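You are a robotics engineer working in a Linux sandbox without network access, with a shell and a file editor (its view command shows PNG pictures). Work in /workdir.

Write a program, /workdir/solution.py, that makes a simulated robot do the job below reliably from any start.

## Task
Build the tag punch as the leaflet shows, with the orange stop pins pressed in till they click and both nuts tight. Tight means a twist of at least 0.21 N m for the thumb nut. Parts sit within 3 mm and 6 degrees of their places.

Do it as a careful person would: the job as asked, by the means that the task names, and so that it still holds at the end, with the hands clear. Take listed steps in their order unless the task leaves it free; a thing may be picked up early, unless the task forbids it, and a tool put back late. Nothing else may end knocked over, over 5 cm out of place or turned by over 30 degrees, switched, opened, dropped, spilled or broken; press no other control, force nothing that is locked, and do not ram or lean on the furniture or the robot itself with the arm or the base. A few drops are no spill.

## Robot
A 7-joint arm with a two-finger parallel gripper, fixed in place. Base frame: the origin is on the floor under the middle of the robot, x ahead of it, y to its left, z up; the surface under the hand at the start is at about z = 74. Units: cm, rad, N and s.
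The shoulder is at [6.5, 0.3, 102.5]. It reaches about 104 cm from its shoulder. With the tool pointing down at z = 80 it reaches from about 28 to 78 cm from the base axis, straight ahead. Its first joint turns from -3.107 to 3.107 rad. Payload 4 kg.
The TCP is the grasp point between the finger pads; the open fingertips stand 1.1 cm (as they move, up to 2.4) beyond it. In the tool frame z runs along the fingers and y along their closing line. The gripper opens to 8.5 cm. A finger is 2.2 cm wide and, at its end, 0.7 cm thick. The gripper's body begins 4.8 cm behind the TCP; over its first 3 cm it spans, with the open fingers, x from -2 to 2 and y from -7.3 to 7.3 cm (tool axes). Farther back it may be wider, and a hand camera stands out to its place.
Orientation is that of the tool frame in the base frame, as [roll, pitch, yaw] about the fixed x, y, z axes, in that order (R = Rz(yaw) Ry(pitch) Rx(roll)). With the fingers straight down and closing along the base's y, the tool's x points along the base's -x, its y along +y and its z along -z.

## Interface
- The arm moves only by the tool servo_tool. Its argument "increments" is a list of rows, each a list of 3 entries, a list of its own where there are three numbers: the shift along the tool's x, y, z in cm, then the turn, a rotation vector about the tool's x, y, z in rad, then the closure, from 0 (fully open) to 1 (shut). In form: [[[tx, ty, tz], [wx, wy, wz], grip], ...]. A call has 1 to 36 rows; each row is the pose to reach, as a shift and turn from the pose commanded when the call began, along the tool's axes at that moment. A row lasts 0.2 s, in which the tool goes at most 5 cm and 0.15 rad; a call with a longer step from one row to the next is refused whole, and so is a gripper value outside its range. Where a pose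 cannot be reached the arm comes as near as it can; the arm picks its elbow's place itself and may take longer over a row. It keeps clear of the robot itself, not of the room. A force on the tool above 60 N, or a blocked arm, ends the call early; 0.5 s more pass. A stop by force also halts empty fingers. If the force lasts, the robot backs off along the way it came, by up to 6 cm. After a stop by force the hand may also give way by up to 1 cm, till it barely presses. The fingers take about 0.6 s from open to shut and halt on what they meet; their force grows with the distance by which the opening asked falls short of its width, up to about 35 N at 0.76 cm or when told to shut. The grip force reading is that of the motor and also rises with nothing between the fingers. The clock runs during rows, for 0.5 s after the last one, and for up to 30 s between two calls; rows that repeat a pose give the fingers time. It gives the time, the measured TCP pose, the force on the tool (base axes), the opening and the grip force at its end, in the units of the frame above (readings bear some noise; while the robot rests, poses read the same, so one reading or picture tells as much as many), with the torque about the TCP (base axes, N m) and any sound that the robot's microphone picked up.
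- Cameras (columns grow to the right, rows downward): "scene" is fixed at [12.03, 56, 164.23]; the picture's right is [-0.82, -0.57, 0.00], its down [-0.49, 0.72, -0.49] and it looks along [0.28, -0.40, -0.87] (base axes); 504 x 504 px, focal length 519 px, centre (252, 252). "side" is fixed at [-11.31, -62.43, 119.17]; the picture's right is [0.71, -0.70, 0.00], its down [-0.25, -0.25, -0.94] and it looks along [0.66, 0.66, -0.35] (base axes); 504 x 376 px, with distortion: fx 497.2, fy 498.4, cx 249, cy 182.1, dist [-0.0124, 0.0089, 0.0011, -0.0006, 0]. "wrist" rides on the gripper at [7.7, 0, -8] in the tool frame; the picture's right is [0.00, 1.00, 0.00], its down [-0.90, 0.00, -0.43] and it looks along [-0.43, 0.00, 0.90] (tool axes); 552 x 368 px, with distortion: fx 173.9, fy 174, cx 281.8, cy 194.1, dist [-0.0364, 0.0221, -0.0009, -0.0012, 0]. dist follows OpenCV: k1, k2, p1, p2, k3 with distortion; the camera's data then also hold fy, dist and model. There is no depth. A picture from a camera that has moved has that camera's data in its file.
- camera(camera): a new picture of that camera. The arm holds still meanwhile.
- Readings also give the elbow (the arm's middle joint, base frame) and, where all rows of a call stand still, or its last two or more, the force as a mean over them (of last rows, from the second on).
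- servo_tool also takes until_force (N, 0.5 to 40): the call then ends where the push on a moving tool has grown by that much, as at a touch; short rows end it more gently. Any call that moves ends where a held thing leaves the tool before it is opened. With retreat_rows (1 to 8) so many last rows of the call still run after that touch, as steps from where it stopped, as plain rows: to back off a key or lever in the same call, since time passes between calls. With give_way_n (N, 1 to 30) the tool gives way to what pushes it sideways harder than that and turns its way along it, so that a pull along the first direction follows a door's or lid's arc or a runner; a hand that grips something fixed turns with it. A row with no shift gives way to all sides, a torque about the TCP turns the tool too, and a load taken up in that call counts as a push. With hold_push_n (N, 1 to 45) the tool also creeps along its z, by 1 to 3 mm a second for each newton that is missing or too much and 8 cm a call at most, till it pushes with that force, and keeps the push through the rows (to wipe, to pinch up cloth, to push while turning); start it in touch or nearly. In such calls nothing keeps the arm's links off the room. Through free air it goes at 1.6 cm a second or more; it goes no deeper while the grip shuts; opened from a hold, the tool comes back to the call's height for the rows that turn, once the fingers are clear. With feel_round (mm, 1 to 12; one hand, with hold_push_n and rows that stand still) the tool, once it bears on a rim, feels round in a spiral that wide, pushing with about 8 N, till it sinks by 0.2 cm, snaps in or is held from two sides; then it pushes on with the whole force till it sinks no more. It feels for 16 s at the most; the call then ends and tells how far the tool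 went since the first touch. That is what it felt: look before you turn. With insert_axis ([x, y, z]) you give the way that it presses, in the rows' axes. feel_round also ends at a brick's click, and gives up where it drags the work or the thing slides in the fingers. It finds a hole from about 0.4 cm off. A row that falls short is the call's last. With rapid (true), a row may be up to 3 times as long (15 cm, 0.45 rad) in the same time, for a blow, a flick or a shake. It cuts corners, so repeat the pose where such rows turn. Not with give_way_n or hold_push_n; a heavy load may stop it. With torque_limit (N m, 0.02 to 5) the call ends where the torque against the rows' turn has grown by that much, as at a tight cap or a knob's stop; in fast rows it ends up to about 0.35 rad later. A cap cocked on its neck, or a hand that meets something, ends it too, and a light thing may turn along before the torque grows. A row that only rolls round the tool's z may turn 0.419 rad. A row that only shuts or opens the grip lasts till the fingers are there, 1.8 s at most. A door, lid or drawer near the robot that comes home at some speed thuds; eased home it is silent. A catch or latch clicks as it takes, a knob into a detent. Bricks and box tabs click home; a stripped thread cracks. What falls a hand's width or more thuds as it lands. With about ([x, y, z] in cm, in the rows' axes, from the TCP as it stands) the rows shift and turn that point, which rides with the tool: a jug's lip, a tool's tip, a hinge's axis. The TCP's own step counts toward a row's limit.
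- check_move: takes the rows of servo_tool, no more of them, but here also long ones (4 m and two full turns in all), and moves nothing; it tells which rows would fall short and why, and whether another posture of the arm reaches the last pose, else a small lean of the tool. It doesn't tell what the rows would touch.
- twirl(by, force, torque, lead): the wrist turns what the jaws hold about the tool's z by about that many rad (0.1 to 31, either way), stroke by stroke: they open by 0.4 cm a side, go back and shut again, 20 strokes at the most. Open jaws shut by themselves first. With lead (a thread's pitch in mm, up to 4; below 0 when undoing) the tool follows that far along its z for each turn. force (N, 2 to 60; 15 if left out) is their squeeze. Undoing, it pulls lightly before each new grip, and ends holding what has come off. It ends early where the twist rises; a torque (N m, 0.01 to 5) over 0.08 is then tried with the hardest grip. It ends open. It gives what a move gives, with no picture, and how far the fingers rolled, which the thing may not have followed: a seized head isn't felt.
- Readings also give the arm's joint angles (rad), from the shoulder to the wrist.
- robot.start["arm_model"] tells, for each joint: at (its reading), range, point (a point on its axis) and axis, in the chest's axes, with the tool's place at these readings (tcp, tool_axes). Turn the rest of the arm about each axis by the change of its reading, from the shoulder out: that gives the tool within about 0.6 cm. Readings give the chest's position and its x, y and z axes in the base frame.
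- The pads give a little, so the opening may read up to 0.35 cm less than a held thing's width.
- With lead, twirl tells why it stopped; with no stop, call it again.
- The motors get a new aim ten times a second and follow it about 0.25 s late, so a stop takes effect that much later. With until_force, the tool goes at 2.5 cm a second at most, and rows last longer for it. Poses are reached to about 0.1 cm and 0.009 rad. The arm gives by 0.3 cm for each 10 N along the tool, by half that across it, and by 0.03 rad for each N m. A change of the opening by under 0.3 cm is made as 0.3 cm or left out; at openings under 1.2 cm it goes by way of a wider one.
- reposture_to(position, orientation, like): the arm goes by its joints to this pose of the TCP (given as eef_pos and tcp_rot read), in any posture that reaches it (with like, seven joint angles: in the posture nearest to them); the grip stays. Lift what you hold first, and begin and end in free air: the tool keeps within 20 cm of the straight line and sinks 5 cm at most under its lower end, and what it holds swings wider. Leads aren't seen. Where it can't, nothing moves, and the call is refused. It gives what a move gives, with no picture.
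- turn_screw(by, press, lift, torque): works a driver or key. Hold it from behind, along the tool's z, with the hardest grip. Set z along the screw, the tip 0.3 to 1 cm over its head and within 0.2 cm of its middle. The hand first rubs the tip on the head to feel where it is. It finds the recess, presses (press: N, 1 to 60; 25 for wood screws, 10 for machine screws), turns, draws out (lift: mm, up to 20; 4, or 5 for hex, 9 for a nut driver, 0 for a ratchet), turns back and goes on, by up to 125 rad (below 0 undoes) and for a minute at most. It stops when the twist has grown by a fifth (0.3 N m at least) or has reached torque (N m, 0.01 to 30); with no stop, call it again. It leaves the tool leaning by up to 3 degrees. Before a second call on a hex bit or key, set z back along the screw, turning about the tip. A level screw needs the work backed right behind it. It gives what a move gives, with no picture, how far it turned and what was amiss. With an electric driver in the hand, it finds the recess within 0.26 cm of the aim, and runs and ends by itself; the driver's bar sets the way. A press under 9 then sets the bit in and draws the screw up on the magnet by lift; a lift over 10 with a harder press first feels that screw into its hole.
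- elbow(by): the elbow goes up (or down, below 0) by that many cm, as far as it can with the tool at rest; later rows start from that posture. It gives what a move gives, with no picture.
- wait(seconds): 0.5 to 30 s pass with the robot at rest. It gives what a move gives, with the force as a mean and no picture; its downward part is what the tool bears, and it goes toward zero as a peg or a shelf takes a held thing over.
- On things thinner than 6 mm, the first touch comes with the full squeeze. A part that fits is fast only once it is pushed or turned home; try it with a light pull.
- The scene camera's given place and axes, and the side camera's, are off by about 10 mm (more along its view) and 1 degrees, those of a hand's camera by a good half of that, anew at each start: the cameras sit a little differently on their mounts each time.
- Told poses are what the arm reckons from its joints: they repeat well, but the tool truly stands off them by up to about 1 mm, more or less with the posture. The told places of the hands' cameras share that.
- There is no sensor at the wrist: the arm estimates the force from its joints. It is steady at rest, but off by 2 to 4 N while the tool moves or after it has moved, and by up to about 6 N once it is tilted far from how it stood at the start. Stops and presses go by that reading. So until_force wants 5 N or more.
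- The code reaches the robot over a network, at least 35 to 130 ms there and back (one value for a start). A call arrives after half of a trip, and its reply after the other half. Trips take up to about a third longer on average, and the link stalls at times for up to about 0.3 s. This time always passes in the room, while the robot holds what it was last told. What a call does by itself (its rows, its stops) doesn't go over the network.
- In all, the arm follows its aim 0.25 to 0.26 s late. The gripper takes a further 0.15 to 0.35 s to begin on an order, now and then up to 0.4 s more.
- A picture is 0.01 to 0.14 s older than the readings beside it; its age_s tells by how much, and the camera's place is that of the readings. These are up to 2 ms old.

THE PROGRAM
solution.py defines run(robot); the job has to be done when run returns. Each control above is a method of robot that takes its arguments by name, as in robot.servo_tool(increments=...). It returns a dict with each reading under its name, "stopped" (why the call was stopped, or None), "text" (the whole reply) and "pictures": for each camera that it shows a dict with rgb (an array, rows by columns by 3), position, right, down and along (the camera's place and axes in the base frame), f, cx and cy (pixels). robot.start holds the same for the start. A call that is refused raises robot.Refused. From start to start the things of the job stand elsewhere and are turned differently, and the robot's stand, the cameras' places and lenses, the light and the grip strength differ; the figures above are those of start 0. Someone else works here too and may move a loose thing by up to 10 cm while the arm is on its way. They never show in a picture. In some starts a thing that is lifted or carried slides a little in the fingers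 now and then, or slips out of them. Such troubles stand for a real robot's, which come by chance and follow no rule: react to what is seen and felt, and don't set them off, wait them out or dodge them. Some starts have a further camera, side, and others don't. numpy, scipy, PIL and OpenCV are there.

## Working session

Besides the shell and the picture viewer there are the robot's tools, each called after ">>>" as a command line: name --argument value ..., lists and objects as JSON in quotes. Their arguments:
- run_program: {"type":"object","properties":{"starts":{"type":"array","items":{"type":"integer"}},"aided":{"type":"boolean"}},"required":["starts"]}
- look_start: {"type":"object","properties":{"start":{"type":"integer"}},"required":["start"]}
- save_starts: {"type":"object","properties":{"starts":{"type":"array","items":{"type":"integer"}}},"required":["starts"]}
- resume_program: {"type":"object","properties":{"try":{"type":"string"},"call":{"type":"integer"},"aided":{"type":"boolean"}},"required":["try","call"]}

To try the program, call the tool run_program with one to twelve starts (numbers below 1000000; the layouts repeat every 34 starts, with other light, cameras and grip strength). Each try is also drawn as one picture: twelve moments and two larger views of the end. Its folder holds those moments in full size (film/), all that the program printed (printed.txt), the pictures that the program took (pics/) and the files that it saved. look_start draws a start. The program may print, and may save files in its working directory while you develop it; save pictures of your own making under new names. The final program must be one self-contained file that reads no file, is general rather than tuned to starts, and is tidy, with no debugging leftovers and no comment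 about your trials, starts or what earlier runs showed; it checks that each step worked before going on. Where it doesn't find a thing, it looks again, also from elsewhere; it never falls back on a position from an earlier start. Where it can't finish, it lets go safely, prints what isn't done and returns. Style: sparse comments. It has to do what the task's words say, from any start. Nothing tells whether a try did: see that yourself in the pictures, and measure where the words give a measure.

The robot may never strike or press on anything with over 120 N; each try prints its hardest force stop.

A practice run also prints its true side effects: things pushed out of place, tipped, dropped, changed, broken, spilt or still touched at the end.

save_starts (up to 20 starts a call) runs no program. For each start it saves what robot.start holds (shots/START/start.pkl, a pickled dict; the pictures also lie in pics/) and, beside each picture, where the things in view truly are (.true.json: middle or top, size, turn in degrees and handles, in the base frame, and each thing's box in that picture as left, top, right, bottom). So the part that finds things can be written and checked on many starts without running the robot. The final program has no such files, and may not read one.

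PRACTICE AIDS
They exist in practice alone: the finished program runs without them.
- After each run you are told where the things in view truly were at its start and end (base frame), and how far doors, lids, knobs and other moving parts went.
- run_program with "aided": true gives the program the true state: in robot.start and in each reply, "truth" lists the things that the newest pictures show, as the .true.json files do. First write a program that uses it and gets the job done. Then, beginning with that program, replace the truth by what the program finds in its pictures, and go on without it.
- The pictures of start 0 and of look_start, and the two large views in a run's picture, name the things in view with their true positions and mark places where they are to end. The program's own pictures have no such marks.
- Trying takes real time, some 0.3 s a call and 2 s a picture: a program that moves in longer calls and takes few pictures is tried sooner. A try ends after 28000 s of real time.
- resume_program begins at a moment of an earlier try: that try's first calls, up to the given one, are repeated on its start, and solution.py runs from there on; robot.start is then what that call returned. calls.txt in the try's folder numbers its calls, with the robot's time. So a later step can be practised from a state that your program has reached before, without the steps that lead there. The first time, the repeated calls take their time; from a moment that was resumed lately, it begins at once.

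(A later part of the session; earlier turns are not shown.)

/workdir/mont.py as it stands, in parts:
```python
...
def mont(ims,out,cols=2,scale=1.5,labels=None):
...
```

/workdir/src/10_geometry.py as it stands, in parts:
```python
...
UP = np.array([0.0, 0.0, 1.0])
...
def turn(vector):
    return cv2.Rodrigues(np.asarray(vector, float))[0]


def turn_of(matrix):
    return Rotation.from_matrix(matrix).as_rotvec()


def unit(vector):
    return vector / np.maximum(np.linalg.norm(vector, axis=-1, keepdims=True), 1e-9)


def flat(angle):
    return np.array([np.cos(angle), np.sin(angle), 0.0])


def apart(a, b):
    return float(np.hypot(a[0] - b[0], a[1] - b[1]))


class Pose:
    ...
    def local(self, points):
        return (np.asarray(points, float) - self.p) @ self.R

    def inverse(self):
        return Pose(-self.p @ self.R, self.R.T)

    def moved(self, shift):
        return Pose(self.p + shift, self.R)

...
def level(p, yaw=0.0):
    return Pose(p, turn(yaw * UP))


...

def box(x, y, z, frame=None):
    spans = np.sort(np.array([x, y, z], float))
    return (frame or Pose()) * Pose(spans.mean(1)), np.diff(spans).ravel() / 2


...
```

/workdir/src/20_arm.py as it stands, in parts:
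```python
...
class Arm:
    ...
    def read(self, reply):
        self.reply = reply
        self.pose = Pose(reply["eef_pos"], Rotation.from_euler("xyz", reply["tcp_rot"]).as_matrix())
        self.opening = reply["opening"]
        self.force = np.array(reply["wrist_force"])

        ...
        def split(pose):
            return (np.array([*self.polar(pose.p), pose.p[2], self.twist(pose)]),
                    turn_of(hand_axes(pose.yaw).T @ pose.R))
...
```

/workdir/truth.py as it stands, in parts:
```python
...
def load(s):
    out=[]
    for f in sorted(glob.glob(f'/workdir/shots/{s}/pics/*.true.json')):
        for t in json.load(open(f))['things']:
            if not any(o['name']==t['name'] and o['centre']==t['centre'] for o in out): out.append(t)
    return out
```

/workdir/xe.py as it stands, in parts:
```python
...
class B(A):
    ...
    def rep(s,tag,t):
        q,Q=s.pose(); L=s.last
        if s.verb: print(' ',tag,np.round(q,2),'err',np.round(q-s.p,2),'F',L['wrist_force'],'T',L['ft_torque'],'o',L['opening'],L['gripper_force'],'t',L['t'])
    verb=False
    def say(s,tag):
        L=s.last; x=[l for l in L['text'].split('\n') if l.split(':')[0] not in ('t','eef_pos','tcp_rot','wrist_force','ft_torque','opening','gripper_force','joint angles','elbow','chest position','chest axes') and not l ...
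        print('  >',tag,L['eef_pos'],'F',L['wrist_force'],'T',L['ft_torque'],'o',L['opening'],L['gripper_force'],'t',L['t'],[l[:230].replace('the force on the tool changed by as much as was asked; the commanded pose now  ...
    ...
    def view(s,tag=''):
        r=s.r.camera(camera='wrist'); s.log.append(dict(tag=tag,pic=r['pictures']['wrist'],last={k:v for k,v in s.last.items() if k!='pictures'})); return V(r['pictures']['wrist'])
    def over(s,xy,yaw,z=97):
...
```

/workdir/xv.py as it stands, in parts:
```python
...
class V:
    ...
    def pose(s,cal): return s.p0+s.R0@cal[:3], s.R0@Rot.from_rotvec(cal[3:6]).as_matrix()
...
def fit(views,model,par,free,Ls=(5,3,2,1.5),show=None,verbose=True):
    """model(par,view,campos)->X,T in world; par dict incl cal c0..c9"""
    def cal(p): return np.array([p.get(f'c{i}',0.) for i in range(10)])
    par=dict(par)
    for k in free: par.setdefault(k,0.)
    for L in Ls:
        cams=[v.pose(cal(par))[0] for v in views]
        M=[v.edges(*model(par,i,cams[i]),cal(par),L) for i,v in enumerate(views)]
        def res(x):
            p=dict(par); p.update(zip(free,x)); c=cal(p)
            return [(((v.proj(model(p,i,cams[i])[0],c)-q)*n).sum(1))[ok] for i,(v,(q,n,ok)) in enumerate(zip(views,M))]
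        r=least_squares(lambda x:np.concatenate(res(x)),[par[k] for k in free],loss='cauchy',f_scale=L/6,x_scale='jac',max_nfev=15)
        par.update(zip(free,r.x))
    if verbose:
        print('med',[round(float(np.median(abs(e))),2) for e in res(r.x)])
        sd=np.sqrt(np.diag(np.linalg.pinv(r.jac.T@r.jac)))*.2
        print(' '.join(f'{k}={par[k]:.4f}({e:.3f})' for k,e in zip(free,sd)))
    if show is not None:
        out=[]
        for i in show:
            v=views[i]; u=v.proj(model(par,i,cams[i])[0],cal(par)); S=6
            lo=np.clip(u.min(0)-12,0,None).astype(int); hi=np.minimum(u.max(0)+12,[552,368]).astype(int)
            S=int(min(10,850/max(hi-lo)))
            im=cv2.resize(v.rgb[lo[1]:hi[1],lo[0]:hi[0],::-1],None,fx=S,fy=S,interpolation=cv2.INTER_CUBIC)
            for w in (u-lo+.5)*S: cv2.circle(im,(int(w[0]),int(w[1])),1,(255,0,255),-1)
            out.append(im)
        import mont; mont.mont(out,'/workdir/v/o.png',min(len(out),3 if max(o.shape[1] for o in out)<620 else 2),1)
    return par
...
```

View /workdir/v/a.png

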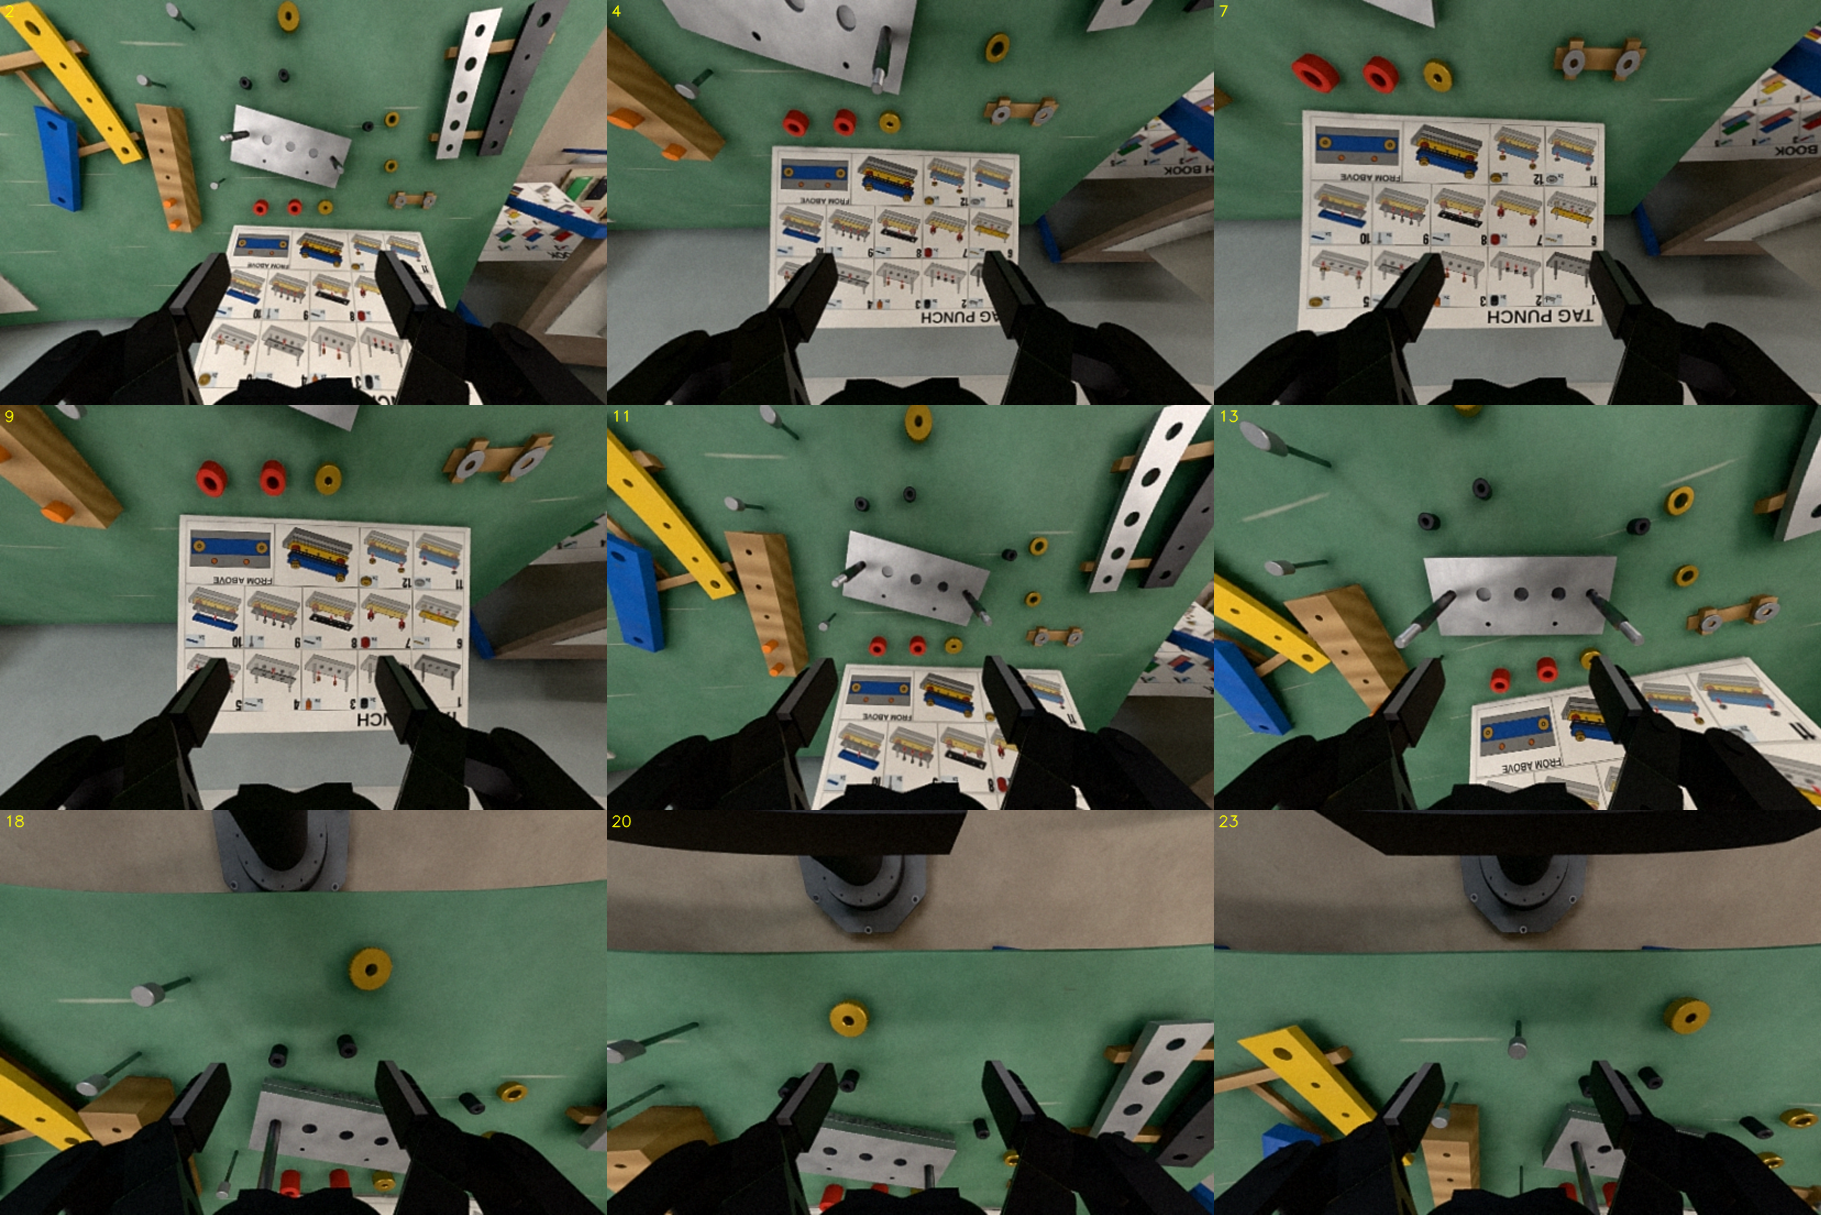

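View /workdir/v/b.png

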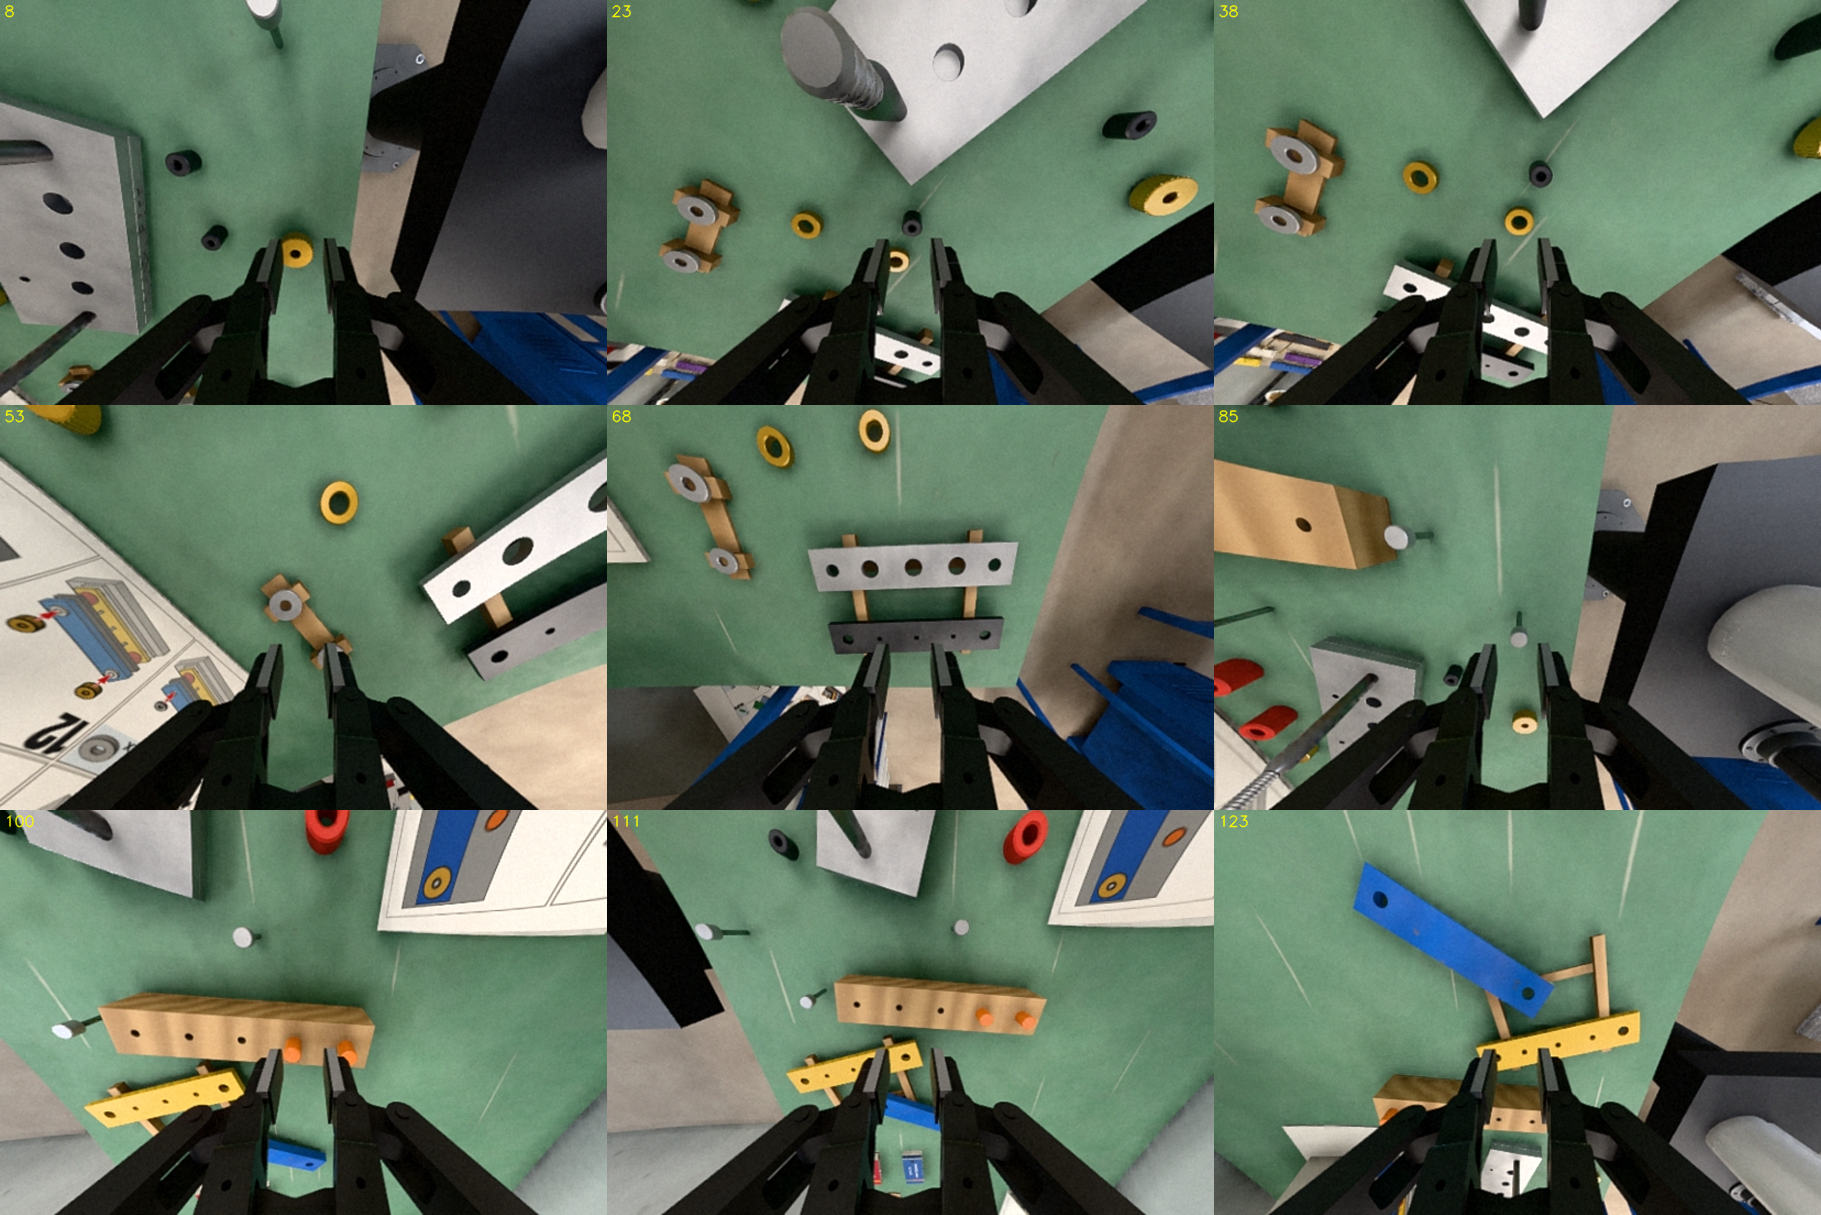

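View /workdir/v/c.png

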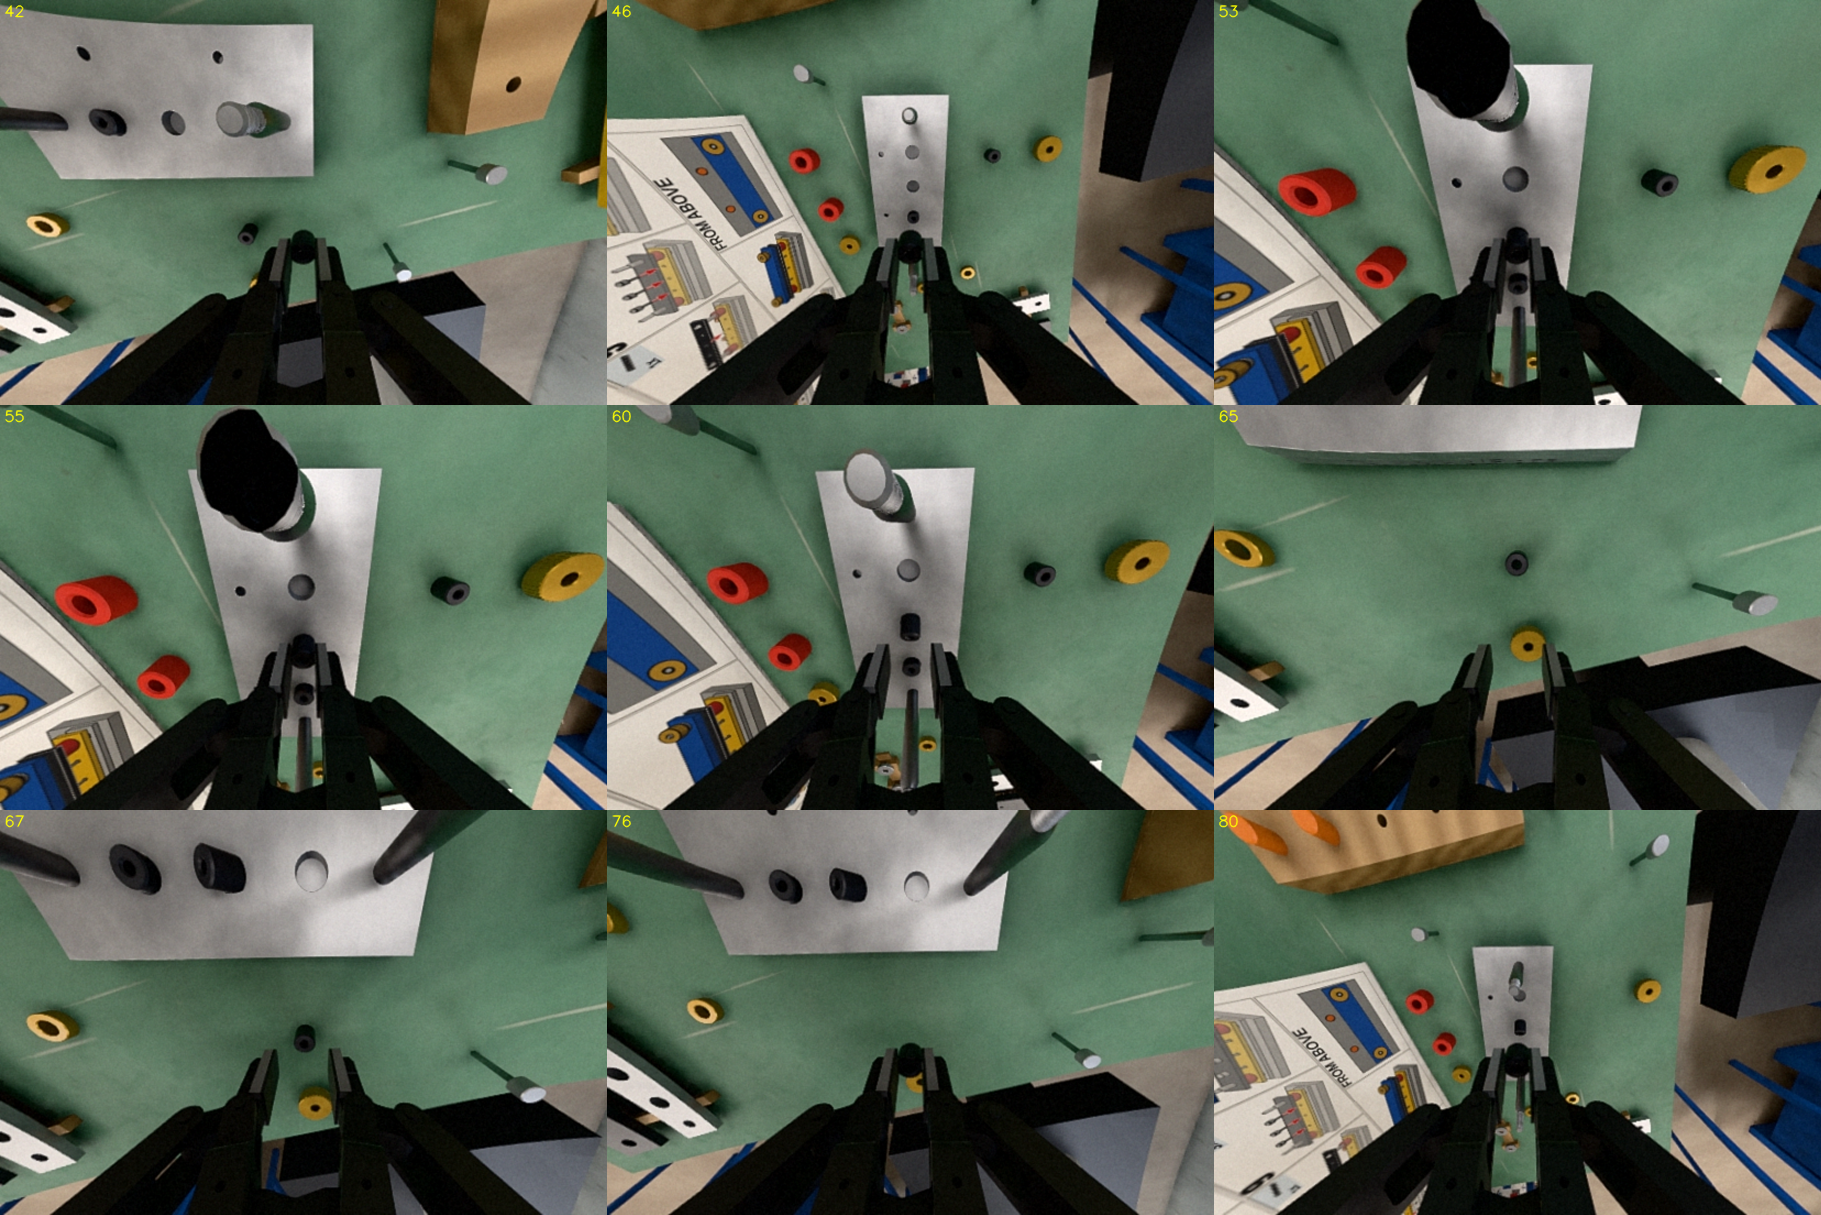

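```bash
cd /workdir && python3 - <<'E'
s=open('src/10_geometry.py').read()
i=s.index('def box(x, y, z, frame=None):')
s=s[:i]+'''@dataclass
class Solid:
    """A box, or a drum about its z axis."""
    frame: Pose
    half: np.ndarray
    round: bool = False

    def placed(self, pose):
        return Solid(pose * self.frame, self.half, self.round)

    def distance(self, points):
        d = np.abs(self.frame.local(points))
        if self.round:
            d = np.stack([np.hypot(d[..., 0], d[..., 1]) - self.half[0], d[..., 2] - self.half[2]], -1)
        else:
            d = d - self.half
        return np.linalg.norm(np.maximum(d, 0), axis=-1) + np.minimum(d.max(-1), 0)

    def hides(self, points, eye, swell):
        half, origin = self.half + swell, self.frame.local(eye)
        ray = self.frame.local(points) - origin
        ray[np.abs(ray) < 1e-9] = 1e-9
        a, b = (-half - origin) / ray, (half - origin) / ray
        enter, leave = np.minimum(a, b).max(1), np.maximum(a, b).min(1)
        if self.round:
            square = (ray[:, :2] ** 2).sum(1)
            middle = -(ray[:, :2] @ origin[:2]) / square
            chord = np.sqrt(np.maximum(middle ** 2 - (origin[:2] @ origin[:2] - half[0] ** 2) / square, 0))
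            enter, leave = np.maximum(enter, middle - chord), np.minimum(leave, middle + chord)
        return (enter < leave) & (leave > 0) & (enter < 1)

    def skin(self, spacing):
        """Points spread over the surface."""
        counts = np.ceil(2 * self.half / spacing).astype(int) + 1
        if self.round:
            counts[:2] = max(counts[0], 5)
        grid = np.stack(np.meshgrid(*[np.linspace(-1, 1, n) for n in counts]), -1).reshape(-1, 3)
        grid = grid[np.abs(grid).max(1) > 0.999]
        if self.round:
            grid[:, :2] = unit(grid[:, :2]) * np.abs(grid[:, :2]).max(1, keepdims=True)
        return self.frame.at(grid * self.half)


def box(x, y, z):
    spans = np.sort(np.array([x, y, z], float))
    return Solid(Pose(spans.mean(1)), np.diff(spans).ravel() / 2)


def drum(radius, low, high, x=0.0, y=0.0):
    return Solid(Pose((x, y, (low + high) / 2)), np.array([radius, radius, (high - low) / 2]), True)


def hidden(points, eye, solids, swell):
    out = np.zeros(len(points), bool)
    for solid in solids:
        out |= solid.hides(points, eye, swell)
    return out


def finger_reach(opening):
    """How far the fingertips stand beyond the TCP; they swing on a parallel linkage."""
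    return float(np.sqrt(5.715 ** 2 - (opening / 2 - 0.5) ** 2) - 3.27)


def finger_solids(opening):
    tip, gap = finger_reach(opening), opening / 2
    solids = [box((-1.95, 1.95), (-7.2, 7.2), (-10.4, -5.2))]
    for s in (-1, 1):
        solids += [box((-1.1, 1.1), (s * gap, s * (gap + 0.72)), (tip - 3.8, tip)),
                   box((-0.8, 0.8), (s * gap, s * (gap + 1.35)), (tip - 3.8, tip - 0.5)),
                   box((-1.5, 1.5), (s * gap, s * (gap + 3.2)), (tip - 5.2, tip - 3.7)),
                   box((-1.95, 1.95), (s * min(gap, 1.0), s * min(gap + 4.5, 7.4)), (tip - 7.6, tip - 5.0))]
    return solids


HAND_BODY = [drum(3.9, -16, -10.2), drum(4.7, -34, -16), box((-5.6, -1.9), (-1.8, 1.8), (-12.6, -8.6)),
             box((6.4, 10.1), (-1.6, 1.6), (-12, -8.2)), box((3.7, 6.5), (-0.8, 0.8), (-12.5, -10)),
             box((3.7, 8.3), (-4.7, 4.7), (-17.6, -13.3))]
'''
open('src/10_geometry.py','w').write(s)
E
cat > src/15_parts.py <<'E'


# ---------------------------------------------------------------- the parts

def circle(x, y, z, radius):
    a = np.linspace(0, 2 * np.pi, int(14 + 16 * radius), endpoint=False)
    return (np.c_[x + radius * np.cos(a), y + radius * np.sin(a), z + 0 * a], np.c_[-np.sin(a), np.cos(a), 0 * a])


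def stroke(a, b):
    a, b = np.array(a, float), np.array(b, float)
    n = int(np.ceil(np.linalg.norm(b - a) / 0.35))
    return a + np.outer((np.arange(n) + 0.5) / n, b - a), np.tile(unit(b - a), (n, 1))


@dataclass(eq=False)
class Kind:
    """A part's shape, from the middle of its underside. The first solid is the one that is gripped."""
    name: str
    colour: str
    solids: list
    holes: list = ()
    plain: bool = False  # top and sides look alike, so that only the outline shows well

    def __post_init__(self):
        self.body = self.solids[0]
        self.round = self.body.round
        self.width = 2 * self.body.half[1]
        self.height = self.body.frame.p[2] + self.body.half[2]

    def edges(self, eye):
        """Points and tangents of the edges that show best from eye, in the part's own frame."""
        side = 1 if eye[2] > self.body.frame.p[2] else -1
        face = self.body.frame.p[2] + side * self.body.half[2]
        curves = [circle(x, y, face, radius) for x, y, radius in self.holes]
        for solid in self.solids:
            (x, y, z), (a, b, c) = solid.frame.p, solid.half
            near, far = z + side * c, z - side * c
            if solid.round:
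                toward = np.arctan2(eye[1] - y, eye[0] - x)
                spread = np.arccos(min(1.0, a / max(apart(eye, (x, y)), 1e-6)))
                points, tangents = circle(x, y, near, a)
                if self.plain or c > 3 * a:
                    flanks = [np.array([x, y, 0]) + a * flat(toward + s * spread) for s in (-1, 1)]
                    curves += [stroke(p + near * UP, p + far * UP) for p in flanks if spread > 0.5]
                    facing = (points - (x, y, near)) @ flat(toward) > a * np.cos(spread)
                    points[facing, 2] = far
                curves.append((points, tangents))
            else:
                corners = np.array([(a, b), (-a, b), (-a, -b), (a, -b), (a, b)]) + (x, y)
                facing = [eye[1] > y + b, eye[0] < x - a, eye[1] < y - b, eye[0] > x + a]
                for p, q, faces in zip(corners, corners[1:], facing):
                    at = far if self.plain and faces else near
                    curves.append(stroke((*p, at), (*q, at)))
        points, tangents = (np.vstack(part) for part in zip(*curves))
        shown = ~hidden(points, eye, self.solids, -0.03)
        return points[shown], tangents[shown]


POSTS = (-7.8, 7.8)
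POCKETS = (-4.2, 0.0, 4.2)
PIN_HOLES = ((-4.0, 3.7), (4.0, 3.7))
BASE_TOP, POST_TOP, STUD_TOP = 2.2, 9.9, 12.1


def ring(name, colour, radius, height, bore, plain=False):
    return Kind(name, colour, [drum(radius, 0, height)], [(0, 0, bore)], plain)


def plate(name, colour, height, bore=None, plain=False):
    holes = [(x, 0, 0.64) for x in POSTS] + [(x, 0, bore) for x in POCKETS if bore]
    return Kind(name, colour, [box((-9.7, 9.7), (-2, 2), (0, height))], holes, plain)


BASE = Kind("base", "grey", [box((-10, 10), (-4.0, 5.2), (0, BASE_TOP))]
            + [drum(0.6, BASE_TOP, POST_TOP, x) for x in POSTS]
            + [drum(0.3, STUD_TOP - 0.1, STUD_TOP, x) for x in POSTS],
            [(x, 0, 0.84) for x in POCKETS] + [(x, y, 0.3) for x, y in PIN_HOLES])
BUTTON = ring("die button", "black", 0.8, 1.8, 0.34, plain=True)
COLLAR = ring("spacer collar", "yellow", 1.2, 0.8, 0.64)
SPRING = ring("rubber spring", "red", 1.4, 2.4, 0.66, plain=True)
WASHER = ring("washer", "grey", 1.2, 0.4, 0.44)
NUT = ring("thumb nut", "yellow", 1.5, 1.5, 0.43)
PIN = Kind("stop pin", "orange", [drum(0.7, 0.8, 2.8), drum(0.28, 0, 0.8)], plain=True)
PUNCH = Kind("hole punch", "grey", [drum(0.65, 3.9, 4.8), drum(0.25, 0, 3.9)])
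DIE_PLATE = plate("die plate", "grey", 0.8, 0.84)
STRIPPER = plate("stripper plate", "yellow", 0.8, 0.33)
PUNCH_PLATE = plate("punch plate", "black", 0.8, 0.28, plain=True)
HEAD_PLATE = plate("head plate", "blue", 1.2)


@dataclass(eq=False)
class Thing:
    kind: Kind
    pose: Pose

    @property
    def solids(self):
        return [solid.placed(self.pose) for solid in self.kind.solids]

    @property
    def middle(self):
        return self.pose.at(self.kind.body.frame.p)
E
cat > src/30_vision.py <<'E'


# ---------------------------------------------------------------- pictures

class Camera:
    """The hand camera; mount is how it really sits, against its told place."""

    def __init__(self, robot, arm):
        self.robot, self.arm = robot, arm
        self.mount = Pose()
        self.to_hand = told_place(robot.start["pictures"]["wrist"]).inverse() * arm.pose

    def look(self):
        return View(self.robot.camera(camera="wrist")["pictures"]["wrist"], self, self.arm.opening)


def told_place(picture):
    u, _, vt = np.linalg.svd(np.array([picture["right"], picture["down"], picture["along"]]).T)
    return Pose(picture["position"], u @ vt)


class View:
    def __init__(self, picture, camera, opening):
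        self.camera = camera
        self.image = cv2.GaussianBlur(np.asarray(picture["rgb"], np.float32), (0, 0), 0.5)
        self.told = told_place(picture)
        self.hand = self.told * camera.to_hand
        self.fingers = [solid.placed(self.hand) for solid in finger_solids(opening)]
        self.focus = np.array([picture["f"], picture.get("fy", picture["f"])])
        self.centre = np.array([picture["cx"], picture["cy"]]) - 0.5
        self.dist = np.array(picture.get("dist", np.zeros(5)), float)

    @property
    def eye(self):
        return self.told * self.camera.mount

    def pixels(self, local):
        depth = np.maximum(local[..., 2], 1e-3)
        x, y = np.clip(local[..., 0] / depth, -3, 3), np.clip(local[..., 1] / depth, -3, 3)
        k1, k2, p1, p2 = self.dist[:4]
        r = x * x + y * y
        bulge = 1 + k1 * r + k2 * r * r
        return np.stack([x * bulge + 2 * p1 * x * y + p2 * (r + 2 * x * x),
                         y * bulge + p1 * (r + 2 * y * y) + 2 * p2 * x * y], -1) * self.focus + self.centre

    def project(self, points):
        return self.pixels(self.eye.local(points))

    def inside(self, pixels, border=2):
        return ((pixels > border) & (pixels < np.array(self.image.shape[1::-1]) - 1 - border)).all(-1)

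    def sample(self, pixels, layer=None, smooth=cv2.INTER_LINEAR):
        return cv2.remap(self.image if layer is None else layer, pixels.astype(np.float32), None, smooth)

    def edges(self, kind, pose, others):
        """The visible edge points of a part, and their normals in the picture."""
        eye = self.eye.p
        points, tangents = kind.edges(pose.local(eye))
        points, tangents = pose.at(points), tangents @ pose.R.T
        pixels = self.project(points)
        shown = self.inside(pixels, 5) & ~hidden(points, eye, self.fingers, 0.1) & ~hidden(points, eye, others, -0.02)
        along = unit(self.project(points + 0.01 * tangents) - pixels)
        return points[shown], (along[:, ::-1] * (1, -1))[shown]

    def nearest_edges(self, pixels, normals, reach):
        """Offsets along the normals to the best edge within reach, and its contrast."""
        steps = np.arange(-reach - 1, reach + 1.01, 0.25)
        profile = self.sample(pixels[:, None] + steps[:, None] * normals[:, None], smooth=cv2.INTER_CUBIC)
        slope = np.linalg.norm(profile[:, 4:] - profile[:, :-4], axis=2)
        before, here, after, offsets = slope[:, :-4], slope[:, 2:-2], slope[:, 4:], steps[4:-4]
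        peaks = here * (here >= slope[:, 1:-3]) * (here >= slope[:, 3:-1])
        best = np.arange(len(pixels)), np.argmax(np.sqrt(peaks) * np.exp(-0.5 * (offsets / reach) ** 2), 1)
        bend = np.minimum(before[best] - 2 * here[best] + after[best], -1e-6)
        return offsets[best[1]] + 0.5 * np.clip(0.5 * (before[best] - after[best]) / bend, -1, 1), peaks[best]


def nudged(pose, step):
    return pose * Pose(step[:3], turn(step[3:6]))


def align(kind, pose, views, span, others=()):
    """Slides a part over the table, by up to span, to where its edges match the pictures best."""
    steps = np.linspace(-span, span, 2 * int(span / 0.1) + 1)
    shifts = np.stack(np.meshgrid(steps, steps, [0.0]), -1).reshape(-1, 3)
    score = np.zeros(len(shifts))
    for view in views:
        points, normals = view.edges(kind, pose, others)
        if len(points):
            pixels = view.project(points + shifts[:, None])
            slope = np.linalg.norm(view.sample(pixels + 0.7 * normals) - view.sample(pixels - 0.7 * normals), axis=2)
            score += np.sqrt(np.minimum(slope, 60)).sum(1)
    return pose.moved(shifts[np.argmax(score)])


def fit(kind, pose, views, slack, others=(), reaches=(3, 2, 1.5, 1.5), pivot=(0, 0, 0), calibrate=False):
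    """Fits a part's edges to the pictures. slack is how far it may shift and turn about pivot, on its own axes.

    Gives the pose and the share of its edges that the pictures bear out."""
    camera, hinge = views[0].camera, Pose(pivot)
    scale = np.r_[slack, [1.0] * 3 + [0.03] * 3 if calibrate else []]
    start, mount, state, support = pose * hinge, camera.mount, np.zeros(len(scale)), 0.0

    def poses(x):
        x = x * scale
        return nudged(start, x) * hinge.inverse(), nudged(mount, x[6:]) if calibrate else mount

    for reach in reaches:
        pose, camera.mount = poses(state)
        varied = [poses(state + 1e-3 * axis) for axis in np.eye(len(scale))]
        rows = []
        for view in views:
            points, normals = view.edges(kind, pose, others)
            if len(points):
                pixels, own = view.project(points), pose.local(points)
                slopes = [((view.pixels((view.told * m).local(p.at(own))) - pixels) * normals).sum(1) / 1e-3
                          for p, m in varied]
                rows.append(np.column_stack([*view.nearest_edges(pixels, normals, reach), *slopes]))
        if sum(map(len, rows)) < 8:
            return pose, 0.0
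        rows = np.vstack(rows)
        offsets, contrast, slopes = rows[:, 0], rows[:, 1], rows[:, 2:]
        step = np.zeros(len(scale))
        for _ in range(6):
            miss = offsets - slopes @ step
            weight = np.clip((contrast - 5) / 25, 0, 1) / (1 + (miss / (reach / 5)) ** 2) / 0.4 ** 2
            step = np.linalg.solve(slopes.T * weight @ slopes + np.eye(len(scale)), slopes.T * weight @ offsets - state)
        state = state + step
        support = float(np.mean((np.abs(offsets - slopes @ step) < 0.7) & (contrast > 9)))
    pose, camera.mount = poses(state)
    return pose, support
E
cat > xt.py <<'E'
import glob,pickle,sys,types
for _f in sorted(glob.glob('/workdir/src/[1-8]*.py')): exec(compile(open(_f).read(),_f,'exec'))
sys.path.insert(0,'/workdir')
np.set_printoptions(precision=3,suppress=True,linewidth=170)
def extra(L):
    return [l[:200] for l in L['text'].split('\n') if l.split(':')[0] not in ('t','eef_pos','tcp_rot','wrist_force','ft_torque','opening','gripper_force','joint angles','elbow','chest position','chest axes') and not l.startswith('joints allow')]
def fake_camera(start):
    if not isinstance(start,dict): start=pickle.load(open(f'/workdir/shots/{start}/start.pkl','rb'))
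    r=types.SimpleNamespace(start=start); return Camera(r,Arm(r))
def overlay(view,items,others=(),size=420,pad=10):
    U=[view.project(view.edges(k,p,others)[0]) for k,p in items]; u=np.vstack(U)
    if not len(u): return np.zeros((50,50,3),np.uint8)
    lo=np.clip(u.min(0)-pad,0,None).astype(int); hi=np.minimum(u.max(0)+pad,[552,368]).astype(int)
    S=min(12,size/max(hi-lo))
    im=np.clip(255*(view.image[lo[1]:hi[1],lo[0]:hi[0],::-1]/255)**.8,0,255).astype(np.uint8)
    im=cv2.resize(im,None,fx=S,fy=S,interpolation=cv2.INTER_CUBIC)
    for w in (u-lo+.5)*S: cv2.circle(im,(int(w[0]),int(w[1])),1,(255,0,255),-1)
    return im
def show(ims,cols=4,out='/workdir/v/o.png',labels=None):
    import mont; mont.mont(ims,out,cols,1,labels)
E
python3 - <<'E'
import pickle
for r in ('005','006','007'):
    L=pickle.load(open(f'/workdir/runs/{r}_start0/log.pkl','rb')); print(type(L),len(L)); e=L[0]; print(type(e), e.keys() if isinstance(e,dict) else [type(x) for x in e])
    print({k:(v if not isinstance(v,dict) else list(v)) for k,v in e.items()} if isinstance(e,dict) else '')
E
```

```text
<class 'list'> 25
<class 'dict'> dict_keys(['tag', 'cam', 'pic', 'last'])
{'tag': 'base', 'cam': 'wrist', 'pic': ['position', 'right', 'down', 'along', 'f', 'cx', 'cy', 'fy', 'dist', 'model', 'age_s', 'rgb'], 'last': ['stopped', 'text', 't', 'eef_pos', 'tcp_rot', 'wrist_force', 'mean force', 'ft_torque', 'opening', 'gripper_force', 'joint angles', 'elbow', "joints allow a turn about the tool's z of", 'chest position', 'chest axes']}
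<class 'list'> 51
<class 'dict'> dict_keys(['tag', 'cam', 'pic', 'last'])
{'tag': 'nut', 'cam': 'wrist', 'pic': ['position', 'right', 'down', 'along', 'f', 'cx', 'cy', 'fy', 'dist', 'model', 'age_s', 'rgb'], 'last': ['stopped', 'text', 't', 'eef_pos', 'tcp_rot', 'wrist_force', 'ft_torque', 'opening', 'gripper_force', 'joint angles', 'elbow', "joints allow a turn about the tool's z of", 'chest position', 'chest axes']}
<class 'list'> 37
<class 'dict'> dict_keys(['tag', 'pic', 'last'])
{'tag': 'button', 'pic': ['position', 'right', 'down', 'along', 'f', 'cx', 'cy', 'fy', 'dist', 'model', 'age_s', 'rgb'], 'last': ['stopped', 'text', 't', 'eef_pos', 'tcp_rot', 'wrist_force', 'ft_torque', 'opening', 'gripper_force', 'joint angles', 'elbow', "joints allow a turn about the tool's z of", 'chest position', 'chest axes']}
```

```bash
cd /workdir && cat > t1.py <<'E'
from xt import *
import time
cam=fake_camera(0)
def load(r): return [(e['tag'],View(e['pic'],cam,e['last']['opening'])) for e in pickle.load(open(f'/workdir/runs/{r}_start0/log.pkl','rb')) if e.get('cam','wrist')=='wrist']
A=load('005'); B=load('006')
vb=[v for t,v in A if t=='base']
base=level((46.969,12.175,74),-1.8534)*Pose((0,-.6,0))
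t=time.time()
base,s=fit(BASE,base.moved([.2,-.2,0]),vb,[1,1,.3,.003,.003,.1],reaches=(8,6,4,3,2,1.5,1.5),calibrate=True)
print(time.time()-t,base.p,turn_of(base.R),s,cam.mount.p,turn_of(cam.mount.R))
for v in vb:
    p,s=fit(BASE,base,[v],[.3,.3,.001,1e-4,1e-4,.02]); print('b',base.local(p.p)[:2],round(p.yaw-base.yaw,4),round(s,2))
guess=dict(nut=(NUT,(29.01,12.94,74),0),button=(BUTTON,(43.4,25.9,74),0),collar=(COLLAR,(42.3,30.1,74),0),washer=(WASHER,(57.6,40.2,75.1),0),dplate=(DIE_PLATE,(39.1,40.4,75.2),3),punch=(PUNCH,(29.9,-1.4,74),0),pin=(PIN,(55.4,-9.9,77.2),0),splate=(STRIPPER,(39.2,-19.3,75.2),15),spring=(SPRING,(58.5,12.4,74),0))
ims=[]
for tag,(k,p,y) in guess.items():
    vs=[v for t,v in B if t==tag]; t=time.time()
    oth=[box((30,70),(-20,0),(74,78))] if k is PIN else []
    p0=align(k,level(p,np.radians(y)),vs,.5,oth)
    p1,s=fit(k,p0,vs,[.3,.3,.3,1e-3,1e-3,.05],oth)
    print(tag,p1.p,round(s,2),round(time.time()-t,2))
    p1.p[2]=p[2]
    print('   ',*[(lambda r:f'{(r[0].p-p1.p)[:2]} {r[1]:.2f}')(fit(k,p1,[v],[.3,.3,.001,1e-3,1e-3,.05],oth)) for v in vs])
    ims+=[overlay(v,[(k,p1)],oth,300) for v in vs[:2]]
show(ims,6)
E
python3 t1.py
```

```text
0.38475561141967773 [46.39  12.347 74.004] [-0.     0.002 -1.854] 0.9411401205005407 [0.462 0.124 0.521] [-0.002  0.     0.014]
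b [-0.004 -0.003] 0.0004 0.97
b [ 0.008 -0.007] -0.0006 0.93
b [ 0.001 -0.005] 0.0001 0.93
b [-0.001 -0.009] 0.0001 0.94
b [0.004 0.017] 0.0002 0.95
b [-0.005  0.008] 0.0 0.96
b [0.023 0.014] 0.0007 0.99
b [0.01  0.002] -0.0005 0.92
b [-0.009 -0.033] -0.0007 0.96
b [-0.007  0.016] -0.0005 0.96
b [-0.004 -0.007] 0.0004 0.94
b [-0.007 -0.003] 0.0006 0.94
b [ 0.006 -0.02 ] -0.0002 0.94
b [-0.019  0.012] -0.0005 0.9
b [-0.003  0.011] 0.0 0.95
nut [29.022 12.948 73.928] 0.8 0.02
    [-0.028 -0.052] 0.98 [-0.001 -0.028] 0.57 [ 0.002 -0.021] 0.91 [0.015 0.018] 0.84 [0.024 0.022] 0.78
button [43.263 25.919 73.96 ] 0.94 0.03
    [ 0.001 -0.012] 0.93 [0.006 0.025] 0.88 [-0.003 -0.011] 1.00 [ 0.019 -0.007] 0.89 [0.031 0.039] 0.93
collar [42.143 30.171 73.9  ] 0.96 0.02
    [ 0.018 -0.04 ] 0.96 [ 0.043 -0.014] 0.98 [ 0.043 -0.026] 0.89 [0.037 0.042] 0.98 [0.002 0.013] 0.96
washer [57.469 40.231 75.035] 1.0 0.02
    [-0.05  -0.024] 1.00 [ 0.006 -0.026] 0.94 [ 0.014 -0.048] 1.00 [-0.018 -0.045] 1.00 [-0.    -0.025] 1.00
dplate [39.005 40.462 75.188] 0.98 0.06
    [-0.006 -0.026] 0.99 [0.004 0.006] 1.00 [0.017 0.027] 0.98 [-0.    -0.005] 0.99 [-0.003  0.007] 1.00 [-0.002  0.005] 0.99
punch [29.853 -1.371 73.948] 0.82 0.03
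    [ 0.004 -0.054] 0.78 [-0.017 -0.047] 0.83 [-0.008  0.018] 0.85 [0.001 0.025] 0.74 [0.021 0.009] 0.90
pin [55.512 -9.942 77.266] 0.51 0.02
    [-0.004 -0.075] 0.61 [0.02  0.069] 0.65 [ 0.113 -0.094] 0.87 [-0.079  0.016] 0.46
splate [ 39.254 -19.163  75.187] 1.0 0.06
    [0.001 0.006] 1.00 [-0.003 -0.021] 0.99 [ 0.026 -0.013] 0.99 [-0.022 -0.01 ] 1.00 [ 0.018 -0.006] 0.98 [0.    0.012] 1.00
spring [58.385 12.573 73.736] 0.96 0.02
    [-0.005 -0.115] 0.92 [-0.01  -0.056] 0.96 [-0.039 -0.076] 0.95
```

View /workdir/v/o.png

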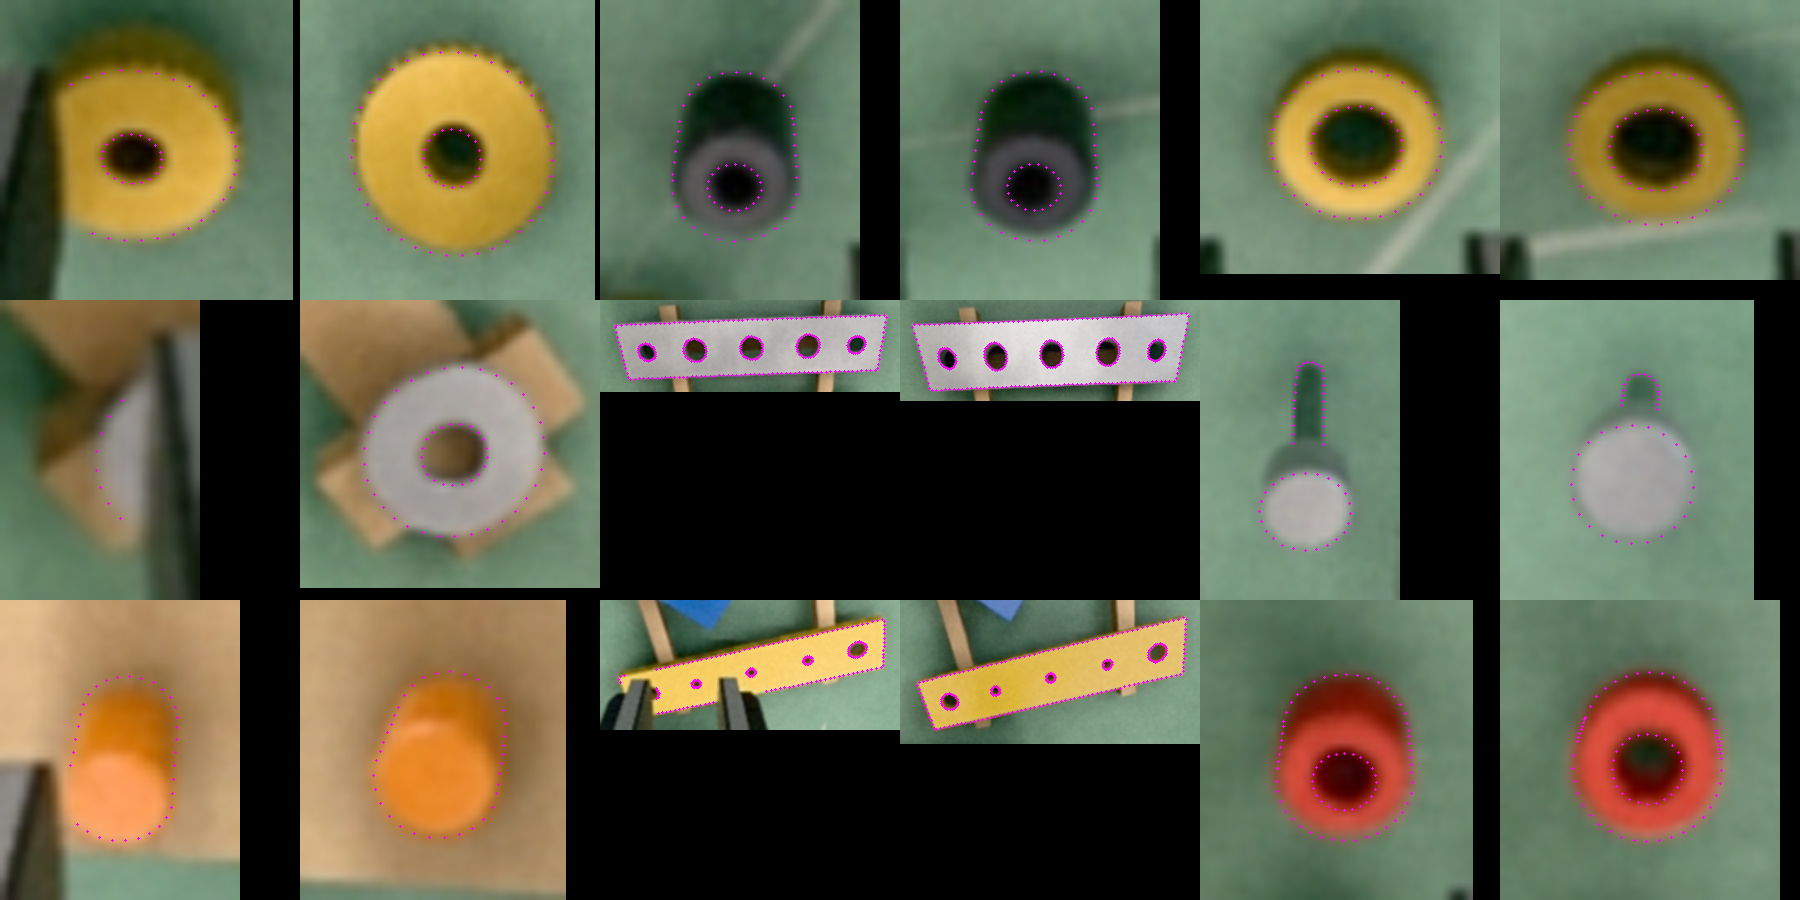

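```bash
cd /workdir && cat > t2.py <<'E'
from xt import *
import json
from scipy.optimize import least_squares
cam=fake_camera(0); cam.mount=Pose([0.462,0.124,0.521],turn([-0.002,0.0004,0.0144]))
def V(k,r='004_start0'):
    p=json.load(open(f'runs/{r}/pics/{k:03d}_wrist.json')); p['rgb']=cv2.imread(f'runs/{r}/pics/{k:03d}_wrist.png')[...,::-1]; return View(p,cam,8.5)
obs={7:[(88,110),(390,124),None,(83,331)],9:[(180,111),(470,123),(468,322),None],4:[(165,146),(412,154),None,None],2:[(233,226),(419,233),None,None],11:[(238,259),(444,266),None,None]}
vs={k:V(k) for k in obs}
def corners(x):
    P=level((x[0],x[1],x[6]),x[2])*Pose(R=turn([x[3],0,0])); w,h=x[4],x[5]
    return P,P.at([(w/2,0,0),(-w/2,0,0),(-w/2,h,0),(w/2,h,0)])
def res(x):
    c=corners(x)[1]; return np.concatenate([vs[k].project(c[i])-np.array(o)/1.1+.5 for k in obs for i,o in enumerate(obs[k]) if o])
r=least_squares(res,[63,14,-1.57,1.0,40,28,74]); print(r.x,np.degrees(r.x[3]),abs(r.fun).max()); print(corners(r.x)[1])
E
python3 t2.py; python3 - <<'E'
import cv2,mont
mont.mont([cv2.imread(f'/workdir/shots/{s}/pics/000_scene.png') for s in range(0,20)],'/workdir/v/a.png',5,.75,list(range(20)))
E
```

```text
[64.515 19.554 -1.626  1.057 42.592 30.254 74.01 ] 60.57981822375639 6.649435457530785
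[[ 63.335  -1.71   74.01 ]
 [ 65.695  40.817  74.01 ]
 [ 80.533  39.994 100.362]
 [ 78.174  -2.533 100.362]]
```

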